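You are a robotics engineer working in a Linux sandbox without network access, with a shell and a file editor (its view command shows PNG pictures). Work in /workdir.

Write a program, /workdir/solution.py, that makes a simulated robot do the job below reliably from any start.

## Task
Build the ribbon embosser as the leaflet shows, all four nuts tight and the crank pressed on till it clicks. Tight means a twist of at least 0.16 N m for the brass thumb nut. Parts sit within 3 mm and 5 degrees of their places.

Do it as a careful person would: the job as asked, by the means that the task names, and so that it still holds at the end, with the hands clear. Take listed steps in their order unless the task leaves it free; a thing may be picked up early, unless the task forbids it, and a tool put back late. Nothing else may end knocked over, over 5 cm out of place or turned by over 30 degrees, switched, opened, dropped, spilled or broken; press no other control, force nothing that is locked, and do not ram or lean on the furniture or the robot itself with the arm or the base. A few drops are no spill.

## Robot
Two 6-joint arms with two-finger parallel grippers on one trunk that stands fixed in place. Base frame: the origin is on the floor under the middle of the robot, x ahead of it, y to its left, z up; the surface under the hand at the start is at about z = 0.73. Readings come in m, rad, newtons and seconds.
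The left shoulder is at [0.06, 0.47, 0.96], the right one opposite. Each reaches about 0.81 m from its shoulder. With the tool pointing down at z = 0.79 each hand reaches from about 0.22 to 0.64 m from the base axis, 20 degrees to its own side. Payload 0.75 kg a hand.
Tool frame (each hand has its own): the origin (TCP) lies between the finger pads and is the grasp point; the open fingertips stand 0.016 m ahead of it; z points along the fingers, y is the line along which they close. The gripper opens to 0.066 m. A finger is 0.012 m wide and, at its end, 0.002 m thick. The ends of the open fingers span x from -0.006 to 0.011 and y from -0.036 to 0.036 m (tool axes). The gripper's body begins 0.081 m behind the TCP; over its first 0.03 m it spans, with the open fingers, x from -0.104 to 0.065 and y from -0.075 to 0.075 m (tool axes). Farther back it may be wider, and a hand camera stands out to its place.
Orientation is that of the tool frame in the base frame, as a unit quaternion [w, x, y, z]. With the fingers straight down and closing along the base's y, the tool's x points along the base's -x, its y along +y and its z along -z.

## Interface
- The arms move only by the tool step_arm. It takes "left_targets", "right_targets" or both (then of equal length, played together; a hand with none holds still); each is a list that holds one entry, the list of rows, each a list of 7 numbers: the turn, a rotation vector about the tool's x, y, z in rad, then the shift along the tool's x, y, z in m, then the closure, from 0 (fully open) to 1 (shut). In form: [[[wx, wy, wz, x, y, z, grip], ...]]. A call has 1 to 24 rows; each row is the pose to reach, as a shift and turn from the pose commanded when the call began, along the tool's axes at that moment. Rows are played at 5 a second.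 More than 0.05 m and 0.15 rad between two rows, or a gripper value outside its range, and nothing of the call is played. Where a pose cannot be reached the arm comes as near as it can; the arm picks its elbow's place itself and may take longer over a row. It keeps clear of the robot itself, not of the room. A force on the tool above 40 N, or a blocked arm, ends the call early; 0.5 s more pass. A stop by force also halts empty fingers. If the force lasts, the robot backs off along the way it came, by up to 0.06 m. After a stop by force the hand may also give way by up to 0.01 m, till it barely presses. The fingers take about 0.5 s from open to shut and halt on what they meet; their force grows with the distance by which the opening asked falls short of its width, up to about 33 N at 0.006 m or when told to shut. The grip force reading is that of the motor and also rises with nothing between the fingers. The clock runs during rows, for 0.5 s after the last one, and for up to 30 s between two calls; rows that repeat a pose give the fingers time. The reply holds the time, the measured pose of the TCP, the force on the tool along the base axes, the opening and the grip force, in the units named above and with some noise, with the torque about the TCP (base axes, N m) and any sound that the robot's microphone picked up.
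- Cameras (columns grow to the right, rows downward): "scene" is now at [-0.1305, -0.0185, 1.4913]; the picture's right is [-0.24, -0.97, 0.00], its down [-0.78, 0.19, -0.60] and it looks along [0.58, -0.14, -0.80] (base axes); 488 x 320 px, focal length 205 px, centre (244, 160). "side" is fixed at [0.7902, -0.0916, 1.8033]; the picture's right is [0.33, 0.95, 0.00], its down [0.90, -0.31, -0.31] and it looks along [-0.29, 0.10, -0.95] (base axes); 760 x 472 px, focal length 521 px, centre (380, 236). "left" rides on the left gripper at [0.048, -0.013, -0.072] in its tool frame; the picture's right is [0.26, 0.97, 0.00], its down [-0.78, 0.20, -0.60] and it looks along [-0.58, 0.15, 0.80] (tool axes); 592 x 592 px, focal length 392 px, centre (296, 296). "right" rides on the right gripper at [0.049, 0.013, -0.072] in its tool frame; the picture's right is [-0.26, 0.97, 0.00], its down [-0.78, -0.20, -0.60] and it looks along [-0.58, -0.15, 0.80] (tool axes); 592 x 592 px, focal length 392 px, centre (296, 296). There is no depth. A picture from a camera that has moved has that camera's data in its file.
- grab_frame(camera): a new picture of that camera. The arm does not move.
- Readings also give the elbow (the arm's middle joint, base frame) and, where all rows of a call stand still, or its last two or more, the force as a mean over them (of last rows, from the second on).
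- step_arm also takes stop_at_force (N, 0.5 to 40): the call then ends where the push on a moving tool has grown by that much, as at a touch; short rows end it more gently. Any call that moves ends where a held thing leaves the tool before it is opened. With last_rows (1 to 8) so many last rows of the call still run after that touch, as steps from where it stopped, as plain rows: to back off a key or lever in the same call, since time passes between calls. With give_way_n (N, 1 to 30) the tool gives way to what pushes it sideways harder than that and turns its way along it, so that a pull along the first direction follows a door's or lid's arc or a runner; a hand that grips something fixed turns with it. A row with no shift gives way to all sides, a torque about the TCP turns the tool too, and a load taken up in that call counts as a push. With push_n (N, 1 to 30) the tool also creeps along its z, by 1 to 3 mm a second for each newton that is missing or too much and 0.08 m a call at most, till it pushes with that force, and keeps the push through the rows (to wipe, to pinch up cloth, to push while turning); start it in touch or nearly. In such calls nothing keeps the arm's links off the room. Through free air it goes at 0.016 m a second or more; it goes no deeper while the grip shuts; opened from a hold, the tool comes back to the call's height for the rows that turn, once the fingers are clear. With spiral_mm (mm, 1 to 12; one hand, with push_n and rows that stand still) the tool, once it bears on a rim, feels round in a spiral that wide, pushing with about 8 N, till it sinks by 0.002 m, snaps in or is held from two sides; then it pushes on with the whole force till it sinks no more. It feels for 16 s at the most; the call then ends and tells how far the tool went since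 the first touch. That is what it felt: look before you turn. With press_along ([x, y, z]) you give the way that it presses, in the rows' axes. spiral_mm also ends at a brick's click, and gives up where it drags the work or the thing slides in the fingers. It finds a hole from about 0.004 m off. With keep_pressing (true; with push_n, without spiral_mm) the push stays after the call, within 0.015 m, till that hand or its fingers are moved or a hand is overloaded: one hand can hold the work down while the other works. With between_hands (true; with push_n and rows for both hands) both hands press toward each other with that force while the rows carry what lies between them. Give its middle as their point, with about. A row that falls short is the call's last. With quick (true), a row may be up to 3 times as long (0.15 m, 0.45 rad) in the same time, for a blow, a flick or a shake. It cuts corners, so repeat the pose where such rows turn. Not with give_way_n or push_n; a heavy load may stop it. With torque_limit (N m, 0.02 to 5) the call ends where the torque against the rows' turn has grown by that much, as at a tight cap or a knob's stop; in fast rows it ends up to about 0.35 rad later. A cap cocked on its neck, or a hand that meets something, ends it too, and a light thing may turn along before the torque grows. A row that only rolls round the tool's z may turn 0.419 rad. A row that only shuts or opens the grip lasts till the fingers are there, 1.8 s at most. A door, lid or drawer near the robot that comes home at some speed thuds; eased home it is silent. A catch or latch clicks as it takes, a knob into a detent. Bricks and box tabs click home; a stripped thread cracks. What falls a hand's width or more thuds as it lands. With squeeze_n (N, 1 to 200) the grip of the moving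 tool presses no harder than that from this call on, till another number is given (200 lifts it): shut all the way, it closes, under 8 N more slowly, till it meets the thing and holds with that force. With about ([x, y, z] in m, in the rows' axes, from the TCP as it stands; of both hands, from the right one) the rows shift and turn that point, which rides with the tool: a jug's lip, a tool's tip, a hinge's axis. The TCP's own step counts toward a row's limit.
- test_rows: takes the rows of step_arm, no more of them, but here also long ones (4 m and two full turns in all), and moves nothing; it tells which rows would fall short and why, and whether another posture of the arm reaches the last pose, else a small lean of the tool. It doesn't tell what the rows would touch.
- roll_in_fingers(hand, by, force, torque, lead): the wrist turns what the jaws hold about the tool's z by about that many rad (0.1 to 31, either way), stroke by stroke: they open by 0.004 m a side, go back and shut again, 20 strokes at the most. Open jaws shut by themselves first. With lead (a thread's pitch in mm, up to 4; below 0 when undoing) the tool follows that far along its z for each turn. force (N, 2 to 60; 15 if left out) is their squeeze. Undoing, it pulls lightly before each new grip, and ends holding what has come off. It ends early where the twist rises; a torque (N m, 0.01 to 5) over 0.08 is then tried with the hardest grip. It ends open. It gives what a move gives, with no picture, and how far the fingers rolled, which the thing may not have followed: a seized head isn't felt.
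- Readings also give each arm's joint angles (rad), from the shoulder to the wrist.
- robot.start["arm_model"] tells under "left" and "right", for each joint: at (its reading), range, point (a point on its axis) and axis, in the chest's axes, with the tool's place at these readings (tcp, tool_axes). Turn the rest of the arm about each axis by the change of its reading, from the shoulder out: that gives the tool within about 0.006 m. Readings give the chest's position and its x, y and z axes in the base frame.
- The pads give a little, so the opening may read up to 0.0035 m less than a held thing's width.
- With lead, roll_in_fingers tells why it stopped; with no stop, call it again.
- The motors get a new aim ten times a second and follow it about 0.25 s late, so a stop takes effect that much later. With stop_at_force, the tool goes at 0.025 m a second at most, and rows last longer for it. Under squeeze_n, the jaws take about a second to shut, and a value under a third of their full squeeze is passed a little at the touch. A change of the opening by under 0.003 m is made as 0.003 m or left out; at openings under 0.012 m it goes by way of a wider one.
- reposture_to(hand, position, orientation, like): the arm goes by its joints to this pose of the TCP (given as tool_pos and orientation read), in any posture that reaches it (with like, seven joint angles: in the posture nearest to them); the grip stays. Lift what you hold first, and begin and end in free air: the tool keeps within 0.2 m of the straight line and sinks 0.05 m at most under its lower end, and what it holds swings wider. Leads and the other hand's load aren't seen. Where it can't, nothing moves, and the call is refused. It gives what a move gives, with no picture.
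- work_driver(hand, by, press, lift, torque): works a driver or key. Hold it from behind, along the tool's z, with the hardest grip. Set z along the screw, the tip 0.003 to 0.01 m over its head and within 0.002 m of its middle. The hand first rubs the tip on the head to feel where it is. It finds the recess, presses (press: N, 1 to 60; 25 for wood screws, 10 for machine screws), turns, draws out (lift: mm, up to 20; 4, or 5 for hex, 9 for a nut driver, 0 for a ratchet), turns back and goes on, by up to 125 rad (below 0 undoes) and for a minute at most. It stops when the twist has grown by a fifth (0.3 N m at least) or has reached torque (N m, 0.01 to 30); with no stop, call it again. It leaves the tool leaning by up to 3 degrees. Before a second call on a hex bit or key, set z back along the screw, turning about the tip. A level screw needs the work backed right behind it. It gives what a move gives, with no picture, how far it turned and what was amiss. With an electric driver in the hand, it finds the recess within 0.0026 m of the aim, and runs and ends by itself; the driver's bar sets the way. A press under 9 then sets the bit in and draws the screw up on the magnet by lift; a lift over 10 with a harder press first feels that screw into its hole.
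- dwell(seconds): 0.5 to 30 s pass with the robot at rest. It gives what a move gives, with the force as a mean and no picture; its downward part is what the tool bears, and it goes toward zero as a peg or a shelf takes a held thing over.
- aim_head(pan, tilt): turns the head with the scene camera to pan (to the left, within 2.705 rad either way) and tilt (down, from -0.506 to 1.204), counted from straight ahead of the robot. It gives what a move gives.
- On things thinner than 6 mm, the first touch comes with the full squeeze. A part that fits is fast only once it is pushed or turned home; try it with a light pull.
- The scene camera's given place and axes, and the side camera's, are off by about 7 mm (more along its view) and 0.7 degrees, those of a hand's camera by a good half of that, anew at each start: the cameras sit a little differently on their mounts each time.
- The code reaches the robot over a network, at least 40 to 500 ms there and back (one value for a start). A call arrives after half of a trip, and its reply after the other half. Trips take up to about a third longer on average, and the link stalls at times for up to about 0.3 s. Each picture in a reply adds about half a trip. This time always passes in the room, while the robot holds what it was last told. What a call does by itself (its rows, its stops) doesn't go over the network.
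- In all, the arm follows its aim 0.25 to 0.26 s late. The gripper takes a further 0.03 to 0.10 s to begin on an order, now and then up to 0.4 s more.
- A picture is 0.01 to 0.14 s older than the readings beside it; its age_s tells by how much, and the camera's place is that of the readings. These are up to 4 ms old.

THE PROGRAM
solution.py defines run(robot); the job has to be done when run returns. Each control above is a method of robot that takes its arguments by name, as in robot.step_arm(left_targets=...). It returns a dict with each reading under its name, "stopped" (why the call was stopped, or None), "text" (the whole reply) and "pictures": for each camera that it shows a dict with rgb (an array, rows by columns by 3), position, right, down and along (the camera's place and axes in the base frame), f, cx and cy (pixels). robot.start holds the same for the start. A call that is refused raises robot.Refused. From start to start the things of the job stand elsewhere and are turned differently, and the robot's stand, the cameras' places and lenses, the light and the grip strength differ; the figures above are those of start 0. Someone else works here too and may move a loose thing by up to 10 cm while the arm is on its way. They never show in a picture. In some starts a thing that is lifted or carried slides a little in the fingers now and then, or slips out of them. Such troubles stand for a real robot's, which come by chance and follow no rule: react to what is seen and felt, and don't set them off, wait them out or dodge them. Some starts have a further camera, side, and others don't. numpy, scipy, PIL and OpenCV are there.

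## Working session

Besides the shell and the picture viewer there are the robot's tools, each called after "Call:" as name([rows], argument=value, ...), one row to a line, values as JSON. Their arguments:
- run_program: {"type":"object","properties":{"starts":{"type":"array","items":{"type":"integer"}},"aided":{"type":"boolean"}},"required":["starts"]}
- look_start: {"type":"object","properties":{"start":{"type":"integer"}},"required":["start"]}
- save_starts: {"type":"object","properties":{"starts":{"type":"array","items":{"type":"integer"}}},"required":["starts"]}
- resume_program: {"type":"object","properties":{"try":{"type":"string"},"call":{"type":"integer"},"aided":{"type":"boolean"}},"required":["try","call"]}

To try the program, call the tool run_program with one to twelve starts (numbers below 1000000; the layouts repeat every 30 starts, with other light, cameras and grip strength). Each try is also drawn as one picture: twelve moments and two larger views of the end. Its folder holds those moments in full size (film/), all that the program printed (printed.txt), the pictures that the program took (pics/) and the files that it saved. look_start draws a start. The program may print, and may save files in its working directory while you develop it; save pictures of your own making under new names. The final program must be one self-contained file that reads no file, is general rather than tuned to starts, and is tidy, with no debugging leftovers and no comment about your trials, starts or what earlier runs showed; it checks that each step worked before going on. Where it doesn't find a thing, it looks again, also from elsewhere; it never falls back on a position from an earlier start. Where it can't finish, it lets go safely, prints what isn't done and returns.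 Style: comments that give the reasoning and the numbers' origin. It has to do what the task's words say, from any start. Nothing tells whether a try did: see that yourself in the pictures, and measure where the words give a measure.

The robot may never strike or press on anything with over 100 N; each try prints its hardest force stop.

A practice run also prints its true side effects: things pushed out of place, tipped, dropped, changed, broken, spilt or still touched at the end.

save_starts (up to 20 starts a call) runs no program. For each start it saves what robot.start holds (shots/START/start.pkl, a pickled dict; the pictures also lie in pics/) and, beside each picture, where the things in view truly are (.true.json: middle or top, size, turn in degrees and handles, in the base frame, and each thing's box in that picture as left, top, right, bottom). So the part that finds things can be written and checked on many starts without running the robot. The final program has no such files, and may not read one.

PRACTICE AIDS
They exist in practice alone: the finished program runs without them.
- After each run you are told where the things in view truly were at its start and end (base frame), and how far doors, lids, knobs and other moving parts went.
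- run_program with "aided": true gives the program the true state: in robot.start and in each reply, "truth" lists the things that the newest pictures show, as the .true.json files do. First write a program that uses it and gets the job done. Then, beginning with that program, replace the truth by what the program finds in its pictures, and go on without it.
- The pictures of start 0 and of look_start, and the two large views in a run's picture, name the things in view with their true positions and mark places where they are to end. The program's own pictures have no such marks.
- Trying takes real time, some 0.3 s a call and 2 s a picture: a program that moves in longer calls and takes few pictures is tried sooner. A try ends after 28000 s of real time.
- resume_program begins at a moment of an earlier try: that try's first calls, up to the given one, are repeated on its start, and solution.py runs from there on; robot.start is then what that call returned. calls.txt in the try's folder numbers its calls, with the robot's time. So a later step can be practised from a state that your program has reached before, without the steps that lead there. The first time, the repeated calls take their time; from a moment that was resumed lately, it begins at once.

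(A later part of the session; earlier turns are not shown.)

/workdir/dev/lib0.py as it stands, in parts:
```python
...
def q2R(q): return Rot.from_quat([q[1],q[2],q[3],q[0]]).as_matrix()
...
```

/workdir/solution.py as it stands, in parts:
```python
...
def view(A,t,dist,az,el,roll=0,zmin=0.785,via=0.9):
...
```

View /tmp/a.png

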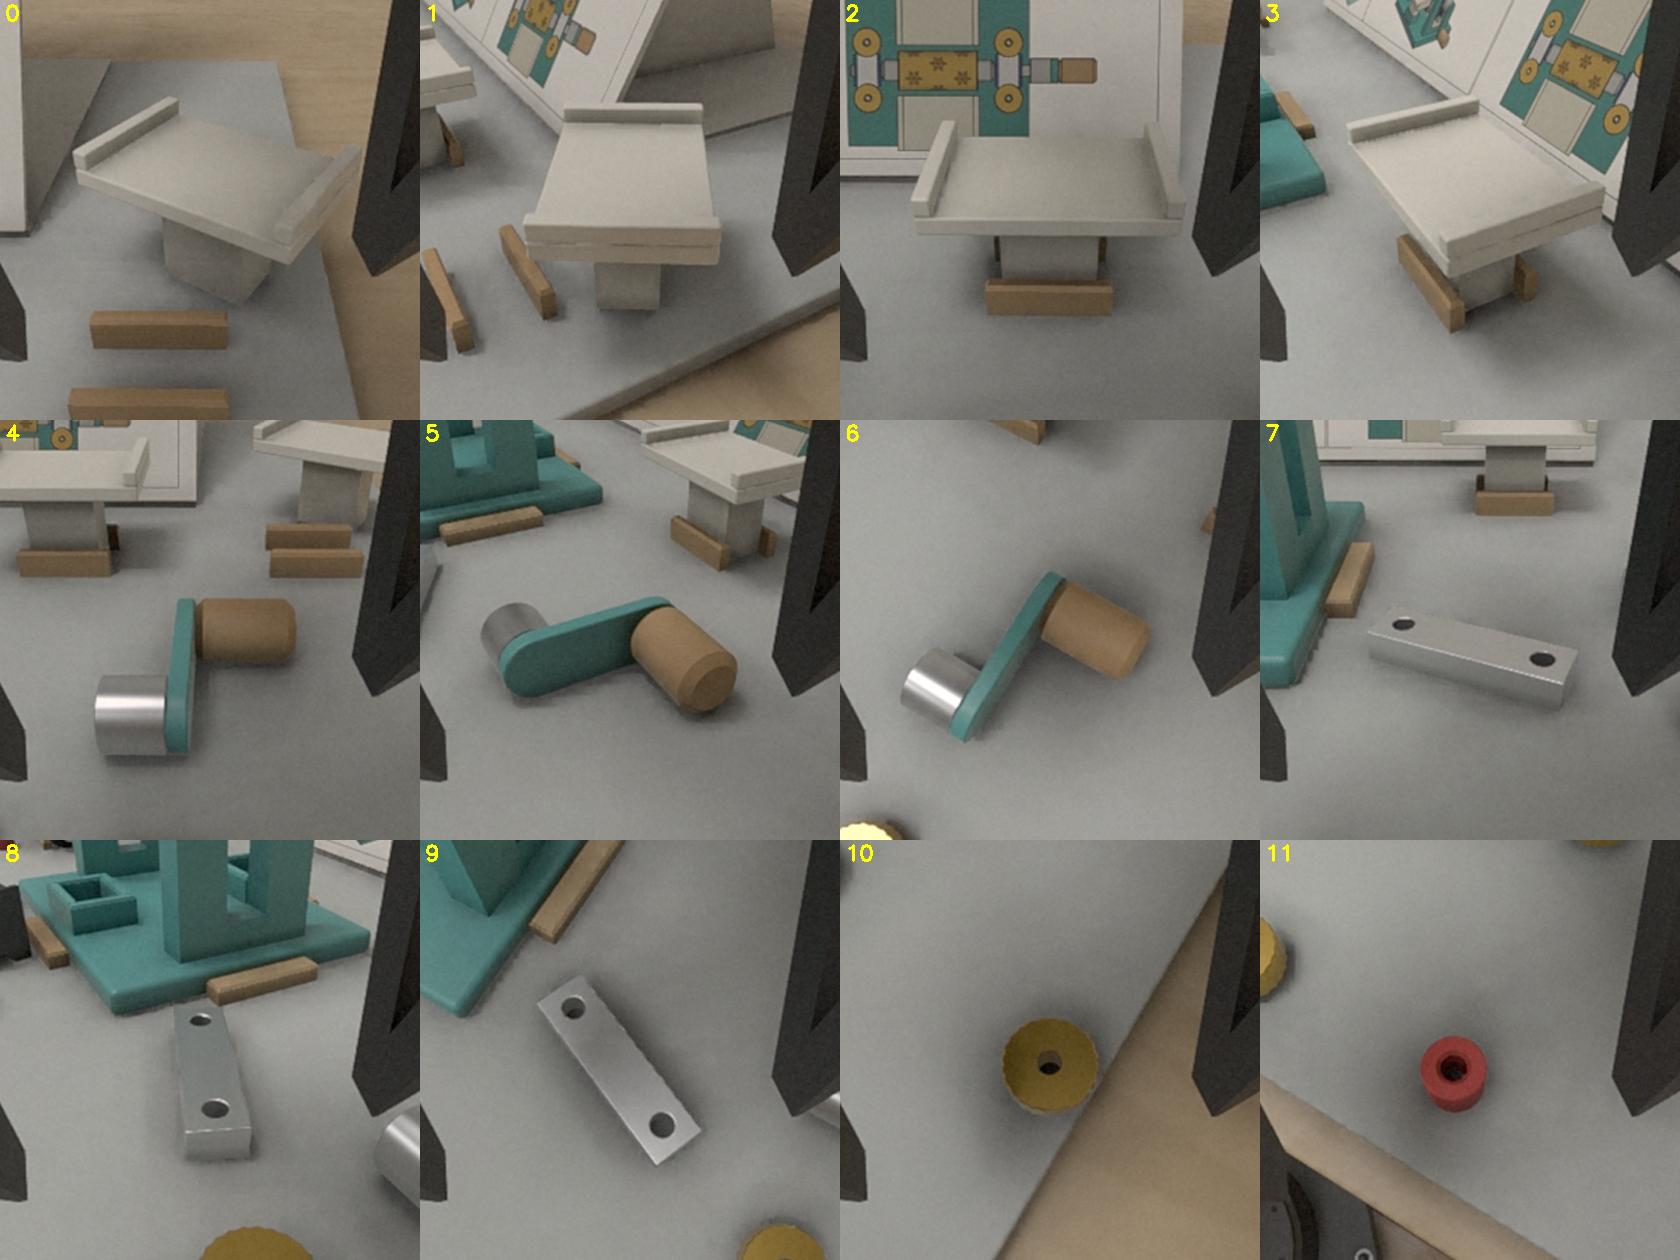

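View /tmp/b.png

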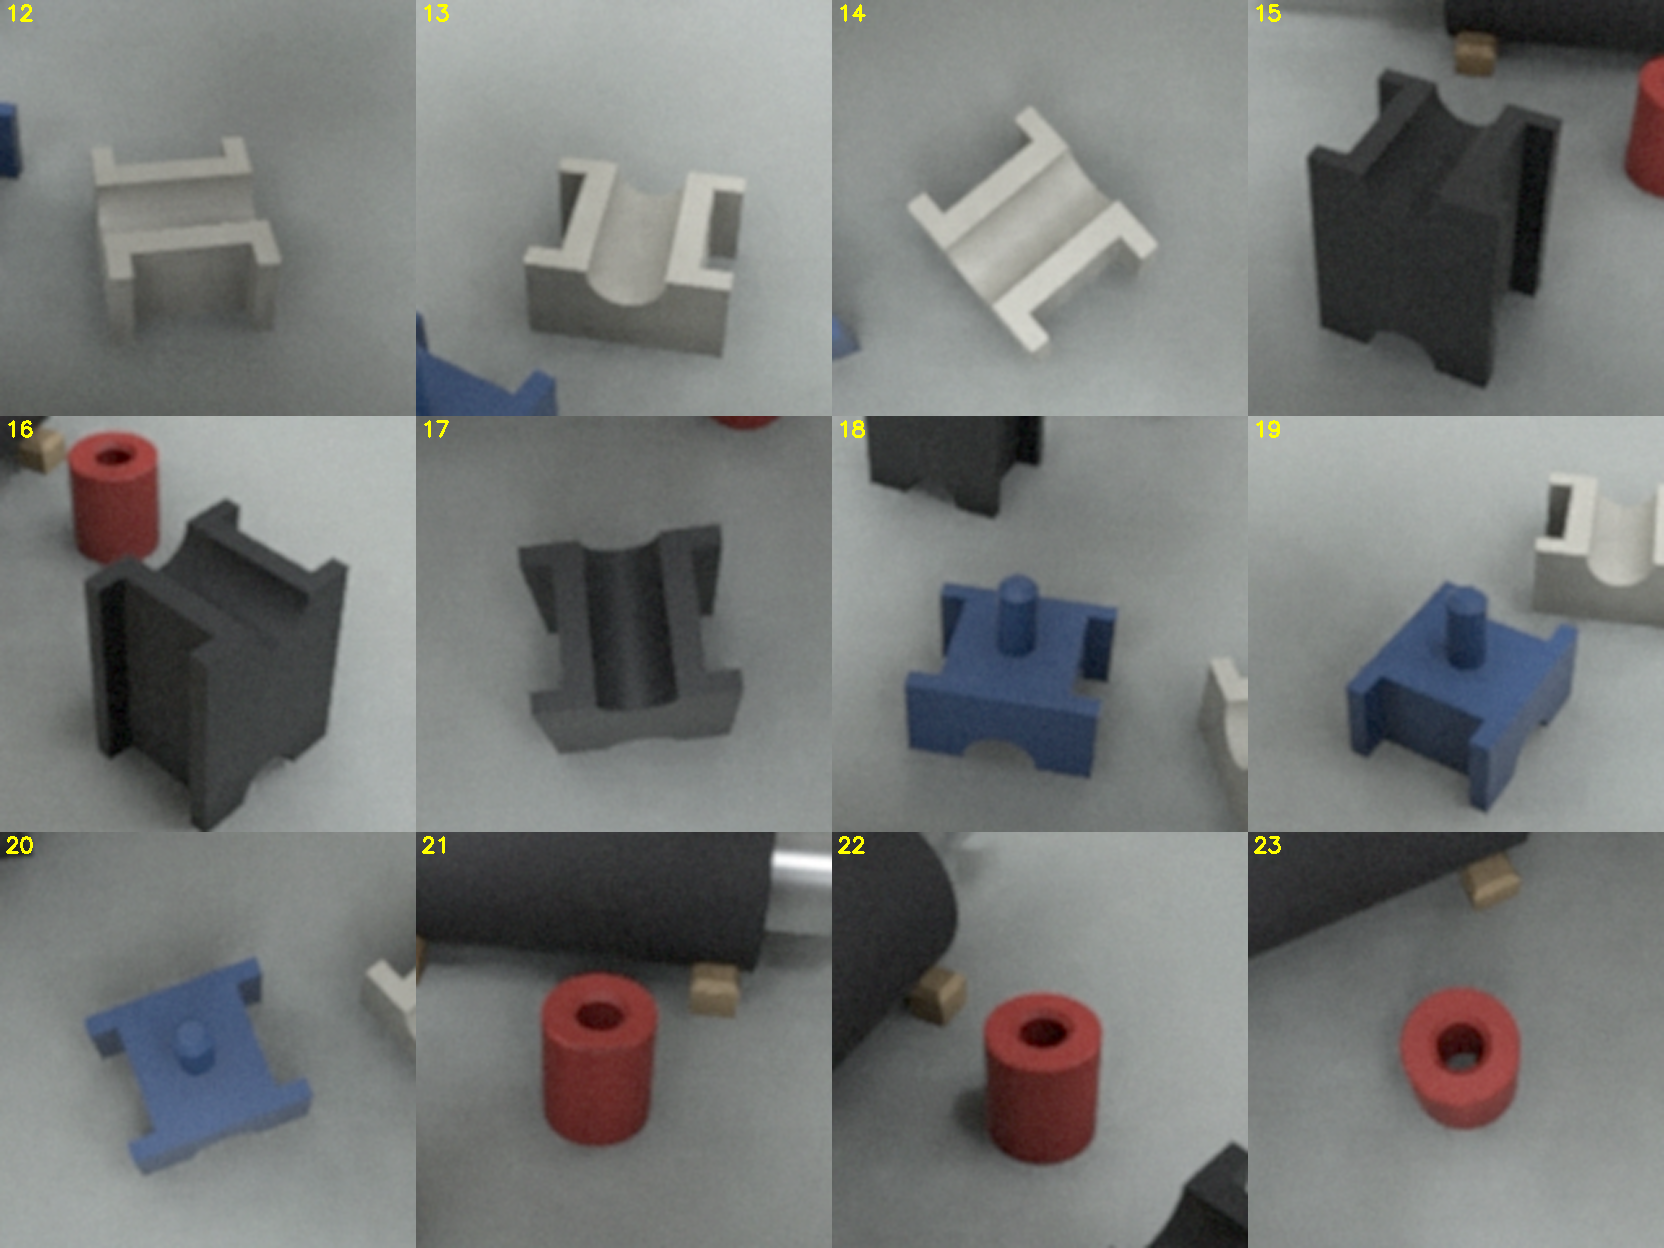

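View /tmp/c.png

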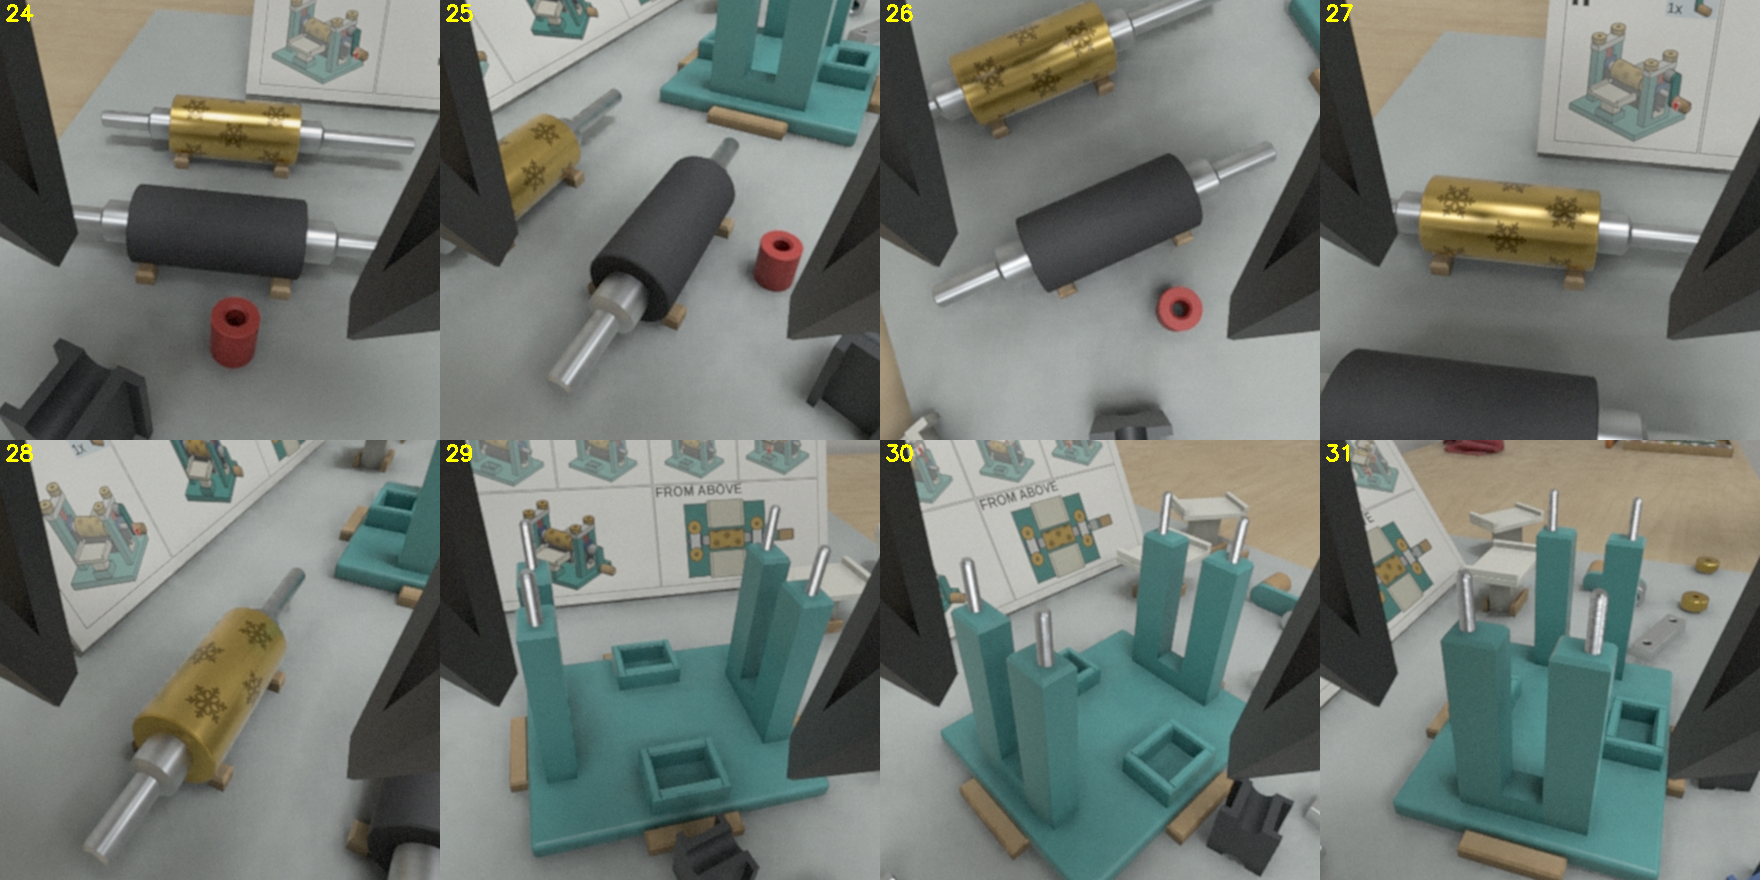

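```bash
cd /workdir
python3 - <<'E'
import sys; sys.path.insert(0,'dev')
from lib0 import *
np.set_printoptions(precision=2,suppress=True,linewidth=150)
S=pickle.load(open('runs/007_start24/shots.pkl','rb'))
for s in S[::3]:
    n=s['arm'];p=np.array(s['read'][n+'_tool_pos']);R=q2R(s['read'][n+'_orientation'])
    C=np.array([s['right'],s['down'],s['along']]).T
    print(n,(p-s['cmd'][0])*1e3,np.degrees(Rot.from_matrix(R@s['cmd'][1].T).as_rotvec()),s['read'][n+'_contact_force'],R.T@(s['position']-p)*1e3,np.degrees(Rot.from_matrix(R.T@C).as_rotvec()))
T=[]
for k in range(30):
    d=pickle.load(open(f'shots/{k}/start.pkl','rb'))
    if k<8:
      for n in ['left','right']:
        c=d['pictures'][n];p=np.array(d[n+'_tool_pos']);R=q2R(d[n+'_orientation']);C=np.array([c['right'],c['down'],c['along']]).T
        print(k,n,c['f'],c['cx'],c['rgb'].shape,R.T@(c['position']-p)*1e3,np.degrees(Rot.from_matrix(R.T@C).as_rotvec()),d['chest position'])
    T.append(cv2.resize(d['pictures']['left' if k%2 else 'right']['rgb'][...,::-1],(280,280),interpolation=cv2.INTER_AREA))
cv2.imwrite('/tmp/a.png',np.vstack([np.hstack(T[k:k+6]) for k in range(0,30,6)]))
E
```

```text
right [0.57 3.89 4.81] [ 0.92 -0.08  0.21] [2.1, 0.3, 5.3] [ 47.94  12.34 -72.87] [-25.63 -33.36 100.88]
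right [1.31 1.83 5.41] [ 0.62 -0.2  -0.35] [2.3, -0.6, 4.3] [ 48.33  12.33 -72.75] [-25.7  -33.44 100.84]
right [2.1  2.38 5.06] [ 0.97 -0.5   0.12] [1.7, 0.1, 3.9] [ 48.39  12.49 -72.89] [-25.62 -33.27 100.94]
right [2.4  1.78 5.76] [ 0.46 -0.32 -0.13] [2.2, 1.4, 3.5] [ 48.44  12.54 -72.71] [-25.74 -33.37 100.84]
left [ 3.36 -2.95  5.96] [-0.44 -0.39  0.12] [1.8, -1.9, 4.5] [ 47.43 -13.27 -73.74] [-31.14 -23.95  72.51]
left [ 2.76 -1.85  3.96] [-0.22 -0.31  0.26] [0.8, 0.0, 4.5] [ 47.13 -13.3  -73.59] [-31.04 -24.06  72.53]
left [ 3.36 -2.55  5.46] [-0.64 -0.13  0.1 ] [0.8, -2.2, 4.0] [ 48.   -13.25 -73.46] [-31.23 -23.95  72.46]
left [ 1.96 -2.45  5.06] [-0.4  -0.16  0.01] [1.6, -1.9, 3.1] [ 47.65 -13.51 -73.64] [-31.17 -24.11  72.5 ]
left [ 2.66 -1.55  5.48] [-0.44 -0.28  0.24] [1.1, -1.5, 3.5] [ 47.54 -13.06 -73.62] [-31.06 -24.02  72.54]
left [ 0.96 -1.45  3.78] [-0.5   0.08  0.12] [-0.1, 0.1, 2.8] [ 47.44 -13.44 -73.53] [-31.11 -23.98  72.58]
left [-0.3  -1.15  6.13] [-0.51 -0.25 -0.21] [0.6, -1.5, 4.3] [ 47.04 -12.71 -73.34] [-31.06 -23.86  72.48]
0 left 392.2 296.0 (592, 592, 3) [ 47.86 -12.41 -73.67] [-31.19 -23.88  72.47] [-0.0002, -0.0002, 0.9599]
0 right 392.2 296.0 (592, 592, 3) [ 48.83  13.08 -72.4 ] [-25.73 -33.29 100.76] [-0.0002, -0.0002, 0.9599]
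1 left 392.2 296.0 (592, 592, 3) [ 48.61 -13.16 -73.3 ] [-31.12 -23.86  72.35] [-0.0001, -0.0, 0.96]
1 right 392.2 296.0 (592, 592, 3) [ 48.49  12.62 -72.77] [-25.68 -33.36 100.72] [-0.0001, -0.0, 0.96]
2 left 392.2 296.0 (592, 592, 3) [ 48.66 -12.16 -73.45] [-31.11 -23.94  72.44] [0.0, 0.0002, 0.9599]
2 right 392.2 296.0 (592, 592, 3) [ 48.62  12.92 -72.88] [-25.68 -33.4  100.76] [0.0, 0.0002, 0.9599]
3 left 392.2 296.0 (592, 592, 3) [ 47.44 -12.84 -74.17] [-31.11 -23.95  72.41] [-0.0, -0.0001, 0.9599]
3 right 392.2 296.0 (592, 592, 3) [ 47.69  12.81 -73.17] [-25.54 -33.4  100.77] [-0.0, -0.0001, 0.9599]
4 left 392.2 296.0 (592, 592, 3) [ 47.81 -12.66 -73.71] [-31.1  -23.93  72.45] [0.0001, 0.0, 0.96]
4 right 392.2 296.0 (592, 592, 3) [ 48.15  13.01 -73.03] [-25.71 -33.28 100.79] [0.0001, 0.0, 0.96]
5 left 392.2 296.0 (592, 592, 3) [ 48.08 -13.45 -73.57] [-31.18 -24.01  72.33] [-0.0, -0.0, 0.96]
5 right 392.2 296.0 (592, 592, 3) [ 48.16  12.51 -72.87] [-25.52 -33.42 100.8 ] [-0.0, -0.0, 0.96]
6 left 392.2 296.0 (592, 592, 3) [ 48.65 -13.22 -73.08] [-31.14 -23.95  72.51] [-0.0001, 0.0001, 0.9599]
6 right 392.2 296.0 (592, 592, 3) [ 48.38  12.57 -72.69] [-25.6  -33.26 100.88] [-0.0001, 0.0001, 0.9599]
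7 left 392.2 296.0 (592, 592, 3) [ 47.42 -12.5  -73.93] [-31.17 -24.    72.47] [-0.0001, 0.0001, 0.9599]
7 right 392.2 296.0 (592, 592, 3) [ 47.58  13.15 -73.11] [-25.64 -33.37 100.87] [-0.0001, 0.0001, 0.9599]
```

View /tmp/a.png

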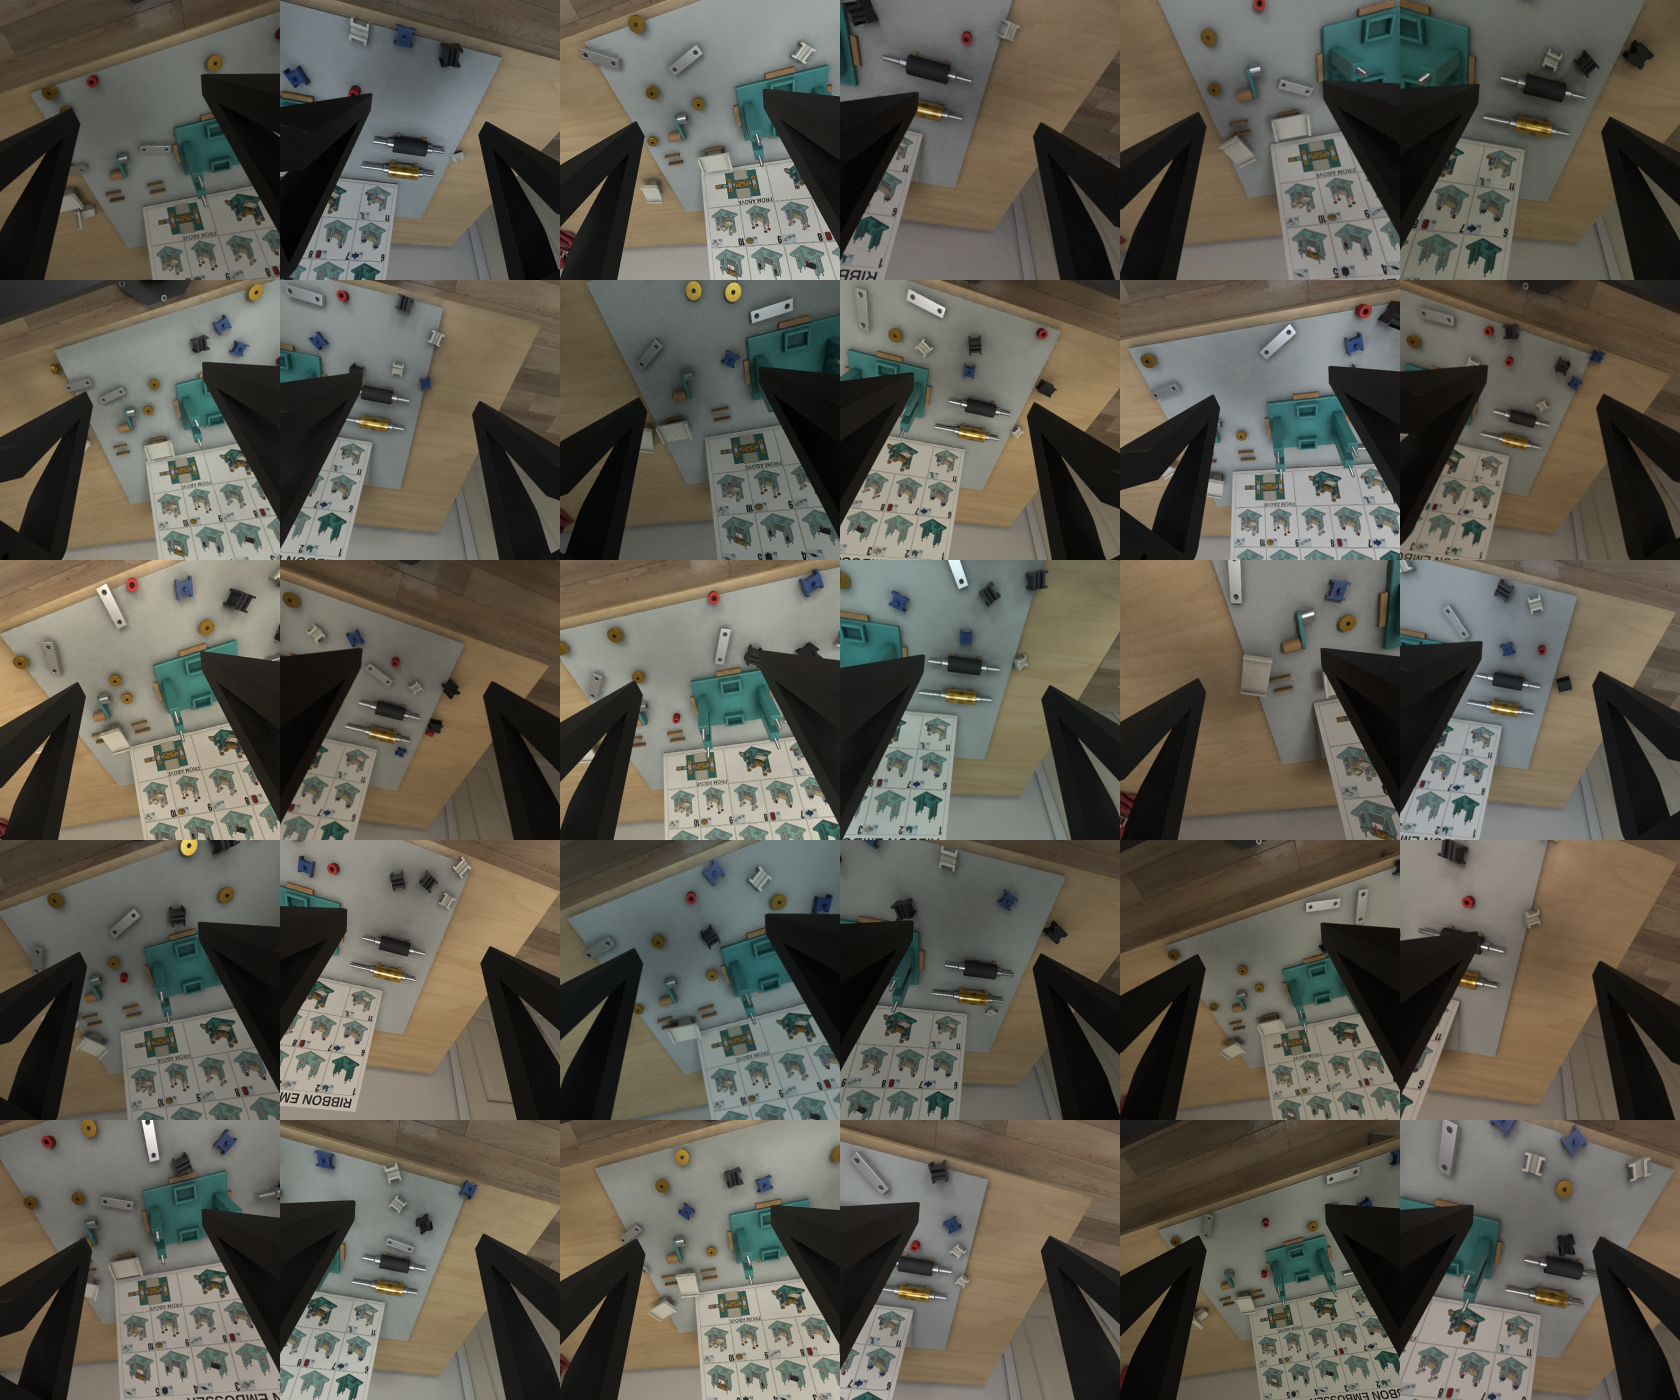

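```bash
cd /workdir; mkdir -p src; cat > src/a_base.py <<'E'
import itertools

import cv2
import numpy as np
from scipy.spatial import ConvexHull
from scipy.spatial.transform import Rotation

MM = 0.001
DEG = np.pi / 180
X, Y, Z = np.eye(3)


# ---------------------------------------------------------------- poses (4 x 4 matrices)

def pose(position=(0, 0, 0), axes=None):
    T = np.eye(4)
    T[:3, 3] = position
    if axes is not None:
        T[:3, :3] = axes
    return T


def turn(vector, about=(0, 0, 0)):
    """The turn by a rotation vector round a point."""
    R = cv2.Rodrigues(np.asarray(vector, float))[0]
    return pose(about - R @ about, R)


def inv(T):
    return pose(-T[:3, :3].T @ T[:3, 3], T[:3, :3].T)


def apply(T, points):
    return points @ T[:3, :3].T + T[:3, 3]


def to_twist(T):
    """Rotation vector and shift, in the order that step_arm's rows have them."""
    return np.r_[Rotation.from_matrix(T[:3, :3]).as_rotvec(), T[:3, 3]]


def from_twist(v):
    return pose(v[3:]) @ turn(v[:3])


def between(A, B, share):
    return A @ from_twist(to_twist(inv(A) @ B) * share)


def apart(A, B):
    """Distance and angle between two poses."""
    v = to_twist(inv(A) @ B)
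    return np.linalg.norm(v[3:]), np.linalg.norm(v[:3])


def unit(v):
    return v / np.maximum(np.linalg.norm(v, axis=-1, keepdims=True), 1e-12)


def swing(a, b):
    """The rotation vector of the shortest turn that takes direction a to direction b."""
    axis = np.cross(a, b)
    return unit(axis) * np.arctan2(np.linalg.norm(axis), np.dot(a, b))


def nearest_rotation(M):
    u, _, vt = np.linalg.svd(M)
    return u @ vt
E
cat > src/b_solid.py <<'E'


# ---------------------------------------------------------------- solids
# A piece is a closed surface: an array of triangles in mm, anticlockwise from outside.

def skin(rings, closed=False):
    """Triangles between successive rings of points."""
    a = np.asarray(rings, float)
    b = np.roll(a, -1, 0)
    if not closed:
        a, b = a[:-1], b[:-1]
    a2, b2 = np.roll(a, -1, 1), np.roll(b, -1, 1)
    return np.concatenate([np.stack([a, a2, b2], -2), np.stack([a, b2, b], -2)]).reshape(-1, 3, 3)


def loft(rings):
    """A body through a row of convex cross-sections, with flat ends."""
    rings = np.asarray(rings, float)
    ends = [np.broadcast_to(r.mean(0), r.shape) for r in (rings[0], rings[-1])]
    return skin([ends[0], *rings, ends[1]])


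def block(half_x, half_y, z0, z1, at=(0, 0), bevel=0.0):
    """An upright box, its top edges bevelled if asked."""
    levels = [(z0, 0), (z1 - bevel, 0), (z1, bevel)] if bevel else [(z0, 0), (z1, 0)]
    return loft([[(at[0] + i * (half_x - b), at[1] + j * (half_y - b), z)
                  for i, j in ((1, 1), (-1, 1), (-1, -1), (1, -1))] for z, b in levels])


def slab(xs, lows, highs, y0, y1):
    """A profile, given by its lower and upper outline over x, drawn out along y."""
    return loft([[(x, y0, lo), (x, y1, lo), (x, y1, hi), (x, y0, hi)]
                 for x, lo, hi in np.broadcast(xs, lows, highs)])


def turned(profile, at=(0, 0), sides=24):
    """A body turned round z from its (radius, z) outline, taken anticlockwise."""
    a = np.arange(sides) * 2 * np.pi / sides
    grow = 2 / (1 + np.cos(np.pi / sides))      # the polygon straddles the circle
    return skin([np.c_[at[0] + grow * r * np.cos(a), at[1] + grow * r * np.sin(a), np.full(sides, z)]
                 for r, z in profile], closed=profile[0][0] > 0)


def rod(radius, z0, z1, at=(0, 0), sides=24):
    return turned([(0, z0), (radius, z0), (radius, z1), (0, z1)], at, sides)


def along_y(piece):
    return apply(turn(-90 * DEG * X), piece)


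def inside(triangles, points):
    """Which points lie within the closed surfaces, by the solid angle that these subtend."""
    total = np.zeros(len(points))
    for k in range(0, len(triangles), 64):
        a, b, c = unit(triangles[None, k:k + 64] - points[:, None, None]).transpose(2, 0, 1, 3)
        total += np.arctan2((a * np.cross(b, c)).sum(-1), 1 + (a * b + b * c + c * a).sum(-1)).sum(1)
    return total > np.pi


class Solid:
    """Pieces as the camera sees them: triangles that hide things, and points along the edges.

    Holes are pieces turned inside out that only lend their edges.
    """

    def __init__(self, pieces, holes=(), spacing=1.0):
        pieces = [self._proper(p) for p in pieces]
        self.triangles = np.concatenate(pieces) * MM
        samples = []
        for k, piece in enumerate(pieces):
            s = self._edge_samples(piece, spacing)
            for other in pieces[:k] + pieces[k + 1:]:
                s = s[~self._swallowed(s, other)]
            samples.append(s)
        for hole in holes:
            s = self._edge_samples(self._proper(hole), spacing)
            samples.append(s[(s[:, 2] * s[:, 3]).sum(1) < 0.5])
        s = np.concatenate(samples)
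        self.points, self.tangents, self.face_a, self.face_b = s[:, 0] * MM, s[:, 1], s[:, 2], s[:, 3]
        self.sharp = (self.face_a * self.face_b).sum(1) < np.cos(35 * DEG)
        self.spacing = spacing * MM
        self.corners = np.unique(self.triangles.reshape(-1, 3).round(6), axis=0)
        self.corners = self.corners[ConvexHull(self.corners).vertices]

    @staticmethod
    def _proper(piece):
        area = np.linalg.norm(np.cross(piece[:, 1] - piece[:, 0], piece[:, 2] - piece[:, 0]), axis=1)
        piece = piece[area > 1e-6]
        return piece if np.linalg.det(piece).sum() > 0 else piece[:, ::-1]

    @staticmethod
    def _edge_samples(piece, spacing):
        """Rows of (point, tangent, one face's normal, the other's) wherever the surface bends."""
        normals = unit(np.cross(piece[:, 1] - piece[:, 0], piece[:, 2] - piece[:, 0]))
        faces, rows = {}, []
        for corners, normal in zip(piece.round(4).tolist(), normals):
            for a, b in zip(corners, corners[1:] + corners[:1]):
                faces.setdefault(tuple(sorted((tuple(a), tuple(b)))), []).append(normal)
        for (a, b), pair in faces.items():
            if len(pair) == 2 and pair[0] @ pair[1] < 0.999:
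                a, way = np.array(a), np.subtract(b, a)
                n = max(1, round(np.linalg.norm(way) / spacing))
                row = np.tile([a, unit(way), *pair], (n, 1, 1))
                row[:, 0] += np.outer((np.arange(n) + 0.5) / n, way)
                rows.append(row)
        return np.concatenate(rows)

    @staticmethod
    def _swallowed(samples, other):
        """Edge points that lie within another piece, or flush with its surface."""
        p, a, b = samples[:, 0], samples[:, 2] * 0.02, samples[:, 3] * 0.02
        near = np.all((p > other.min((0, 1)) - 0.1) & (p < other.max((0, 1)) + 0.1), 1)
        beside_a, beside_b, beyond = (inside(other, q[near]) for q in (p + a - b, p + b - a, p + a + b))
        near[near] = np.where(beyond, beside_a & beside_b, beside_a != beside_b)
        return near

    def outline(self, eye):
        """Indices of the edge points that make a crease or a silhouette for an eye at that place."""
        ray = unit(eye - self.points)
        a, b = (ray * self.face_a).sum(1), (ray * self.face_b).sum(1)
        return np.flatnonzero((a * b < 0) | (self.sharp & (a > 0) & (b > 0)))


def hidden(points, triangles):
    """Which points are behind a triangle; all in the camera's frame."""
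    normals = np.cross(triangles[:, 1] - triangles[:, 0], triangles[:, 2] - triangles[:, 0])
    offset = (normals * triangles[:, 0]).sum(1)
    front = offset < 0
    triangles, normals, offset = triangles[front], normals[front], offset[front]
    points = (points - 0.4 * MM * unit(points)).astype(np.float32)      # a point doesn't hide itself
    covered = points @ normals.T.astype(np.float32) < offset.astype(np.float32)
    for k in range(3):
        covered &= points @ np.cross(triangles[:, k], triangles[:, k - 2]).T.astype(np.float32) <= 0
    return covered.any(1)
E
cat > src/c_view.py <<'E'


# ---------------------------------------------------------------- pictures

def sample(image, uv):
    uv = np.asarray(uv, np.float32)
    flat = cv2.remap(image, uv.reshape(len(uv), -1, 2), None, cv2.INTER_LINEAR, borderMode=cv2.BORDER_CONSTANT)
    return flat.reshape(uv.shape[:-1] + image.shape[2:])


class View:
    """A picture, its camera's pose, and what is known to block the sight."""

    def __init__(self, picture):
        self.rgb = np.asarray(picture["rgb"], np.float32)
        self.f = float(picture["f"])
        self.centre = np.array([picture["cx"], picture["cy"]]) - 0.5       # in pixel indices
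        axes = np.array([picture[k] for k in ("right", "down", "along")], float).T
        self.given = pose(picture["position"], nearest_rotation(axes))
        self.camera = self.given
        self.free = np.ones(self.rgb.shape[:2], np.float32)
        smooth = cv2.GaussianBlur(self.rgb, (0, 0), 0.8)
        self.dx, self.dy = (cv2.Scharr(smooth, -1, i, 1 - i) / 32 for i in (1, 0))
        # Most of a picture is plain, so the lower gradients tell its grain.
        self.grain = max(0.15, np.percentile(np.linalg.norm(self.dx[::3, ::3], axis=2), 40))

    def project(self, points):
        """Pixels of points given in the camera's frame."""
        return points[..., :2] / np.maximum(points[..., 2:], 1e-3) * self.f + self.centre

    def pixel(self, points):
        return self.project(apply(inv(self.camera), np.asarray(points, float)))

    def on_level(self, uv, z):
        """Where the rays through these pixels meet the level plane at height z."""
        uv = np.asarray(uv, float)
        rays = np.concatenate([(uv - self.centre) / self.f, np.ones(uv.shape[:-1] + (1,))], -1)
        rays = rays @ self.camera[:3, :3].T
        return self.camera[:3, 3] + rays * (z - self.camera[2, 3]) / np.minimum(rays[..., 2:], -1e-3)

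    def cover(self, solid, T):
        """The mask of the pixels that a solid covers."""
        triangles = apply(inv(self.camera) @ T, solid.triangles)
        mask = np.zeros(self.free.shape, np.uint8)
        for corners in self.project(triangles[(triangles[..., 2] > 2 * MM).all(1)]):
            cv2.fillConvexPoly(mask, (corners * 8).round().astype(np.int32), 1, shift=3)
        return mask

    def edges(self, solid, T, others=(), pitch=3.0):
        """A solid's visible edge points and their tangents, in its own frame, some pitch pixels apart."""
        M = inv(self.camera) @ T
        index = solid.outline(inv(M)[:3, 3])
        p = apply(M, solid.points[index])
        uv = self.project(p)
        keep = (p[:, 2] > 10 * MM) & np.all((uv > 4) & (uv < np.array(self.free.shape[::-1]) - 5), 1)
        if not keep.any():
            return np.zeros((0, 3)), np.zeros((0, 3))
        keep &= sample(self.free, uv) > 0.99
        # Thin out evenly: a point is kept with the share of the pitch that it stands for.
        t = solid.tangents[index] @ M[:3, :3].T
        length = np.linalg.norm(self.project(p + t * solid.spacing) - uv, axis=1)
        keep &= np.diff(np.floor(np.cumsum(np.minimum(length / pitch, 1) * keep)), prepend=0) > 0
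        index, p = index[keep], p[keep]
        for other, place in ((solid, T), *others):
            keep = ~hidden(p, apply(inv(self.camera) @ place, other.triangles))
            index, p = index[keep], p[keep]
        return solid.points[index], solid.tangents[index]

    def edge_peaks(self, uv, normal, reach):
        """Offsets along the normals at which the picture has edges, and their strengths (0 to 1)."""
        steps = np.arange(-reach - 1, reach + 2)
        tangent = normal @ [[0, 1], [-1, 0]]
        at = (uv[:, None, None] + steps[:, None, None] * normal[:, None, None]
              + np.array([-1.5, 0, 1.5])[:, None] * tangent[:, None, None])
        dx, dy = sample(self.dx, at).mean(2), sample(self.dy, at).mean(2)
        across, along = (np.linalg.norm(dx * d[:, 0, None, None] + dy * d[:, 1, None, None], axis=2)
                         for d in (normal, tangent))
        before, here, after = across[:, :-2], across[:, 1:-1], across[:, 2:]
        peak = (here >= before) & (here > after) & (sample(self.free, at[:, 1:-1, 1]) > 0.5)
        offset = steps[1:-1] + peak * 0.5 * (after - before) / np.maximum(2 * here - before - after, 1e-6)
        clear = np.maximum(here - 2 * along[:, 1:-1] - self.grain, 0) * peak
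        return offset, clear / (clear + 3 * self.grain)


class Match:
    """The edges that a picture offers round the outline of a solid at a guessed pose."""

    def __init__(self, view, solid, T, others, reach, pitch=3.0):
        self.view = view
        self.points, self.tangents = view.edges(solid, T, others, pitch)
        if len(self.points):
            M = inv(view.camera) @ T
            self.uv = view.project(apply(M, self.points))
            ahead = view.project(apply(M, self.points + self.tangents * 0.1 * MM))
            self.normal = unit(ahead - self.uv) @ [[0, -1], [1, 0]]
            self.offsets, self.strengths = view.edge_peaks(self.uv, self.normal, int(np.ceil(reach)))

    def pull(self, T, blur):
        """Each point's offset to the edges within about blur pixels, the trust in it, and the
        offset's derivative by a twist of the solid."""
        M = inv(self.view.camera) @ T
        p = apply(M, self.points)
        gap = self.offsets - ((self.view.project(p) - self.uv) * self.normal).sum(1)[:, None]
        w = self.strengths * np.exp(-0.5 * (gap / blur) ** 2)
        total = w.sum(1)
        slope = np.c_[self.normal, -(self.normal * p[:, :2]).sum(1) / p[:, 2]] * self.view.f / p[:, 2:]
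        slope = slope @ M[:3, :3]
        return ((w * gap).sum(1) / np.maximum(total, 1e-9), total / (total + 0.15),
                np.c_[np.cross(self.points, slope), slope])


def spread(T, shift, angle, axes=np.eye(3)):
    """Information matrix on a twist of T, from standard deviations along the given base axes."""
    B = np.kron(np.eye(2), axes.T @ T[:3, :3])
    return B.T @ np.diag(1 / np.r_[np.broadcast_to(angle, 3), np.broadcast_to(shift, 3)] ** 2) @ B


class Fit:
    """The pose at which a solid's edges lie on those of one or more pictures.

    It is drawn to the guess by the prior. The pictures' edges attract from reach pixels away at
    first, and from ever nearer. score is the share of the outline that ends up on an edge.
    """

    def __init__(self, views, solid, guess, prior, others=(), reach=8.0, start=None, pitch=3.0):
        T = guess if start is None else start
        self.score, self.count, self.information = 0.0, 0, prior
        blur = reach / 2
        while True:
            matches = [Match(v, solid, T, others, 2.5 * blur + 1, pitch) for v in views]
            matches = [m for m in matches if len(m.points)]
            if not matches:
                break
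            for _ in range(5):
                gap, trust, J = (np.concatenate(x) for x in zip(*(m.pull(T, blur) for m in matches)))
                # Neighbouring points share their errors, so each counts as a pixel or more unsure.
                w = trust / max(1.0, blur) ** 2
                self.information = prior + (J.T * w) @ J
                T = T @ from_twist(np.linalg.solve(self.information, J.T @ (w * gap) - prior @ to_twist(inv(guess) @ T)))
            if blur <= 0.8:
                self.score, self.count = float(np.mean(trust * np.exp(-gap ** 2))) / 0.85, len(trust)
                break
            blur = max(0.8, blur / 1.8)
        self.pose = T
E
cat > dev/util.py <<'E'
import glob,pickle,sys,os,json,time
G={}
def load(upto='z'):
    src=''.join(open(f).read() for f in sorted(glob.glob('/workdir/src/*.py')) if os.path.basename(f)[0]<=upto)
    open('/tmp/sol_dev_%s.py'%upto,'w').write(src)
    exec(compile(src,'/tmp/sol_dev_%s.py'%upto,'exec'),G)
    return {k:v for k,v in G.items() if not k.startswith('__')}
import numpy as np, cv2
np.set_printoptions(precision=2,suppress=True,linewidth=170)
def overlay(view,items,sc=2,crop=None,size=None,gamma=0.7,others=(),flip=False):
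    """items: (solid,T); crop 'auto' centres on the first"""
    im=(255*(view.rgb[...,::-1]/255.)**gamma).astype(np.uint8)
    x0=y0=0
    if crop is not None:
        if isinstance(crop,str):
            uv=view.pixel(G['apply'](items[0][1],items[0][0].corners));c=(uv.min(0)+uv.max(0))/2;h=int(min(300,max(uv.max(0)-uv.min(0))*0.65+6))
            c=np.clip(c,0,591);crop=(int(c[0])-h,int(c[1])-h,int(c[0])+h,int(c[1])+h)
        x0,y0,x1,y1=crop
        im=cv2.copyMakeBorder(im,400,400,400,400,cv2.BORDER_CONSTANT)[y0+400:y1+400,x0+400:x1+400]
    if size: sc=size/im.shape[0]
    im=cv2.resize(im,(size,size) if size else None,fx=sc,fy=sc,interpolation=cv2.INTER_CUBIC)
    cols=[(0,255,255),(255,0,255),(0,255,0),(255,255,0),(0,0,255)]
    for k,(s,T) in enumerate(items):
        p,_=view.edges(s,T,others,pitch=max(1.5,6/sc))
        if len(p):
            for u in view.pixel(G['apply'](T,p)):
                cv2.circle(im,(int(((u[0]-x0+.5)*sc-.5)*8),int(((u[1]-y0+.5)*sc-.5)*8)),6,cols[k%5],-1,cv2.LINE_AA,3)
    return np.ascontiguousarray(im[::-1,::-1]) if flip else im
def label(im,t):
    for k,l in enumerate(str(t).split('\n')): cv2.putText(im,l,(3,14+14*k),0,0.45,(0,0,0),3);cv2.putText(im,l,(3,14+14*k),0,0.45,(255,255,255),1)
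    return im
def grid(T,cols,out='/tmp/a.png'):
    T=list(T)
    while len(T)%cols:T.append(T[0]*0)
    cv2.imwrite(out,np.vstack([np.hstack(T[k:k+cols]) for k in range(0,len(T),cols)]))
def shots(run): return pickle.load(open(glob.glob('/workdir/runs/%s*/shots.pkl'%run)[0],'rb'))
E
cat > /tmp/t.py <<'E'
import sys; sys.path.insert(0,'/workdir/dev')
from util import *
globals().update(load())
S=shots('006')
def gridim(v,crop,sc):
    im=overlay(v,[],sc,crop)
    for x in range(-(-crop[0]//20)*20,crop[2],20):
        X_=int((x-crop[0]+.5)*sc);cv2.line(im,(X_,0),(X_,8),(0,255,255),1);cv2.putText(im,str(x),(X_-12,20),0,0.4,(0,255,255),1)
    for y in range(-(-crop[1]//20)*20,crop[3],20):
        Y_=int((y-crop[1]+.5)*sc);cv2.line(im,(0,Y_),(8,Y_),(0,255,255),1);cv2.putText(im,str(y),(10,Y_+4),0,0.4,(0,255,255),1)
    return im
v=[View(s) for s in S]
print(v[0].on_level([[179,156],[434,156],[179+40,323],[273,170],[339,170],[273,220],[339,220],[193,212],[222,212],[388,212],[412,212]],0.749))
print(v[3].on_level([[163,153],[401,120],[219,173],[263,170],[297,163],[339,157]],0.749))
def ray(v,u):
    r=v.camera[:3,:3]@np.r_[(np.array(u)-v.centre)/v.f,1];return v.camera[:3,3],unit(r)
def tri(rs):
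    A=sum(np.eye(3)-np.outer(r,r) for o,r in rs);b=sum((np.eye(3)-np.outer(r,r))@o for o,r in rs);return np.linalg.solve(A,b)
np.set_printoptions(precision=4)
print(v[0].on_level([[179,156],[434,156],[179+40,323],[273,170],[339,170],[273,220],[339,220],[193,212],[222,212],[388,212],[412,212]],0.749))
print(v[3].on_level([[163,153],[401,120],[219,173],[263,170],[297,163],[339,157]],0.749))
print(tri([ray(v[0],(433,414)),ray(v[2],(336,472)),ray(v[3],(280,451)),ray(v[4],(281,491))]))
print(tri([ray(v[0],(453,342)),ray(v[2],(409,455)),ray(v[3],(353,449)),ray(v[4],(378,480))]))
print(tri([ray(v[0],(423,379)),ray(v[2],(335,436)),ray(v[3],(281,418)),ray(v[4],(283,455))]))
print(tri([ray(v[0],(183,411)),ray(v[3],(217,378)),ray(v[4],(215,266))]))
E
python3 /tmp/t.py
```

```text
[[ 0.39 -0.12  0.75]
 [ 0.39  0.03  0.75]
 [ 0.52 -0.11  0.75]
 [ 0.4  -0.06  0.75]
 [ 0.4  -0.02  0.75]
 [ 0.43 -0.07  0.75]
 [ 0.43 -0.02  0.75]
 [ 0.42 -0.12  0.75]
 [ 0.42 -0.1   0.75]
 [ 0.43  0.01  0.75]
 [ 0.43  0.02  0.75]]
[[ 0.52 -0.13  0.75]
 [ 0.39 -0.13  0.75]
 [ 0.49 -0.11  0.75]
 [ 0.47 -0.11  0.75]
 [ 0.45 -0.11  0.75]
 [ 0.42 -0.11  0.75]]
[[ 0.3889 -0.1208  0.749 ]
 [ 0.3909  0.0321  0.749 ]
 [ 0.5171 -0.1127  0.749 ]
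 [ 0.398  -0.0649  0.749 ]
 [ 0.3985 -0.0245  0.749 ]
 [ 0.4308 -0.0664  0.749 ]
 [ 0.4314 -0.0229  0.749 ]
 [ 0.4245 -0.1182  0.749 ]
 [ 0.4248 -0.0993  0.749 ]
 [ 0.4262  0.0088  0.749 ]
 [ 0.4265  0.0245  0.749 ]]
[[ 0.516  -0.1307  0.749 ]
 [ 0.3925 -0.1271  0.749 ]
 [ 0.4911 -0.1131  0.749 ]
 [ 0.4665 -0.1106  0.749 ]
 [ 0.4472 -0.1117  0.749 ]
 [ 0.4244 -0.1114  0.749 ]]
[0.4796 0.0127 0.8681]
[0.4329 0.0121 0.8689]
[0.4794 0.014  0.8465]
[ 0.478  -0.1075  0.8672]
```

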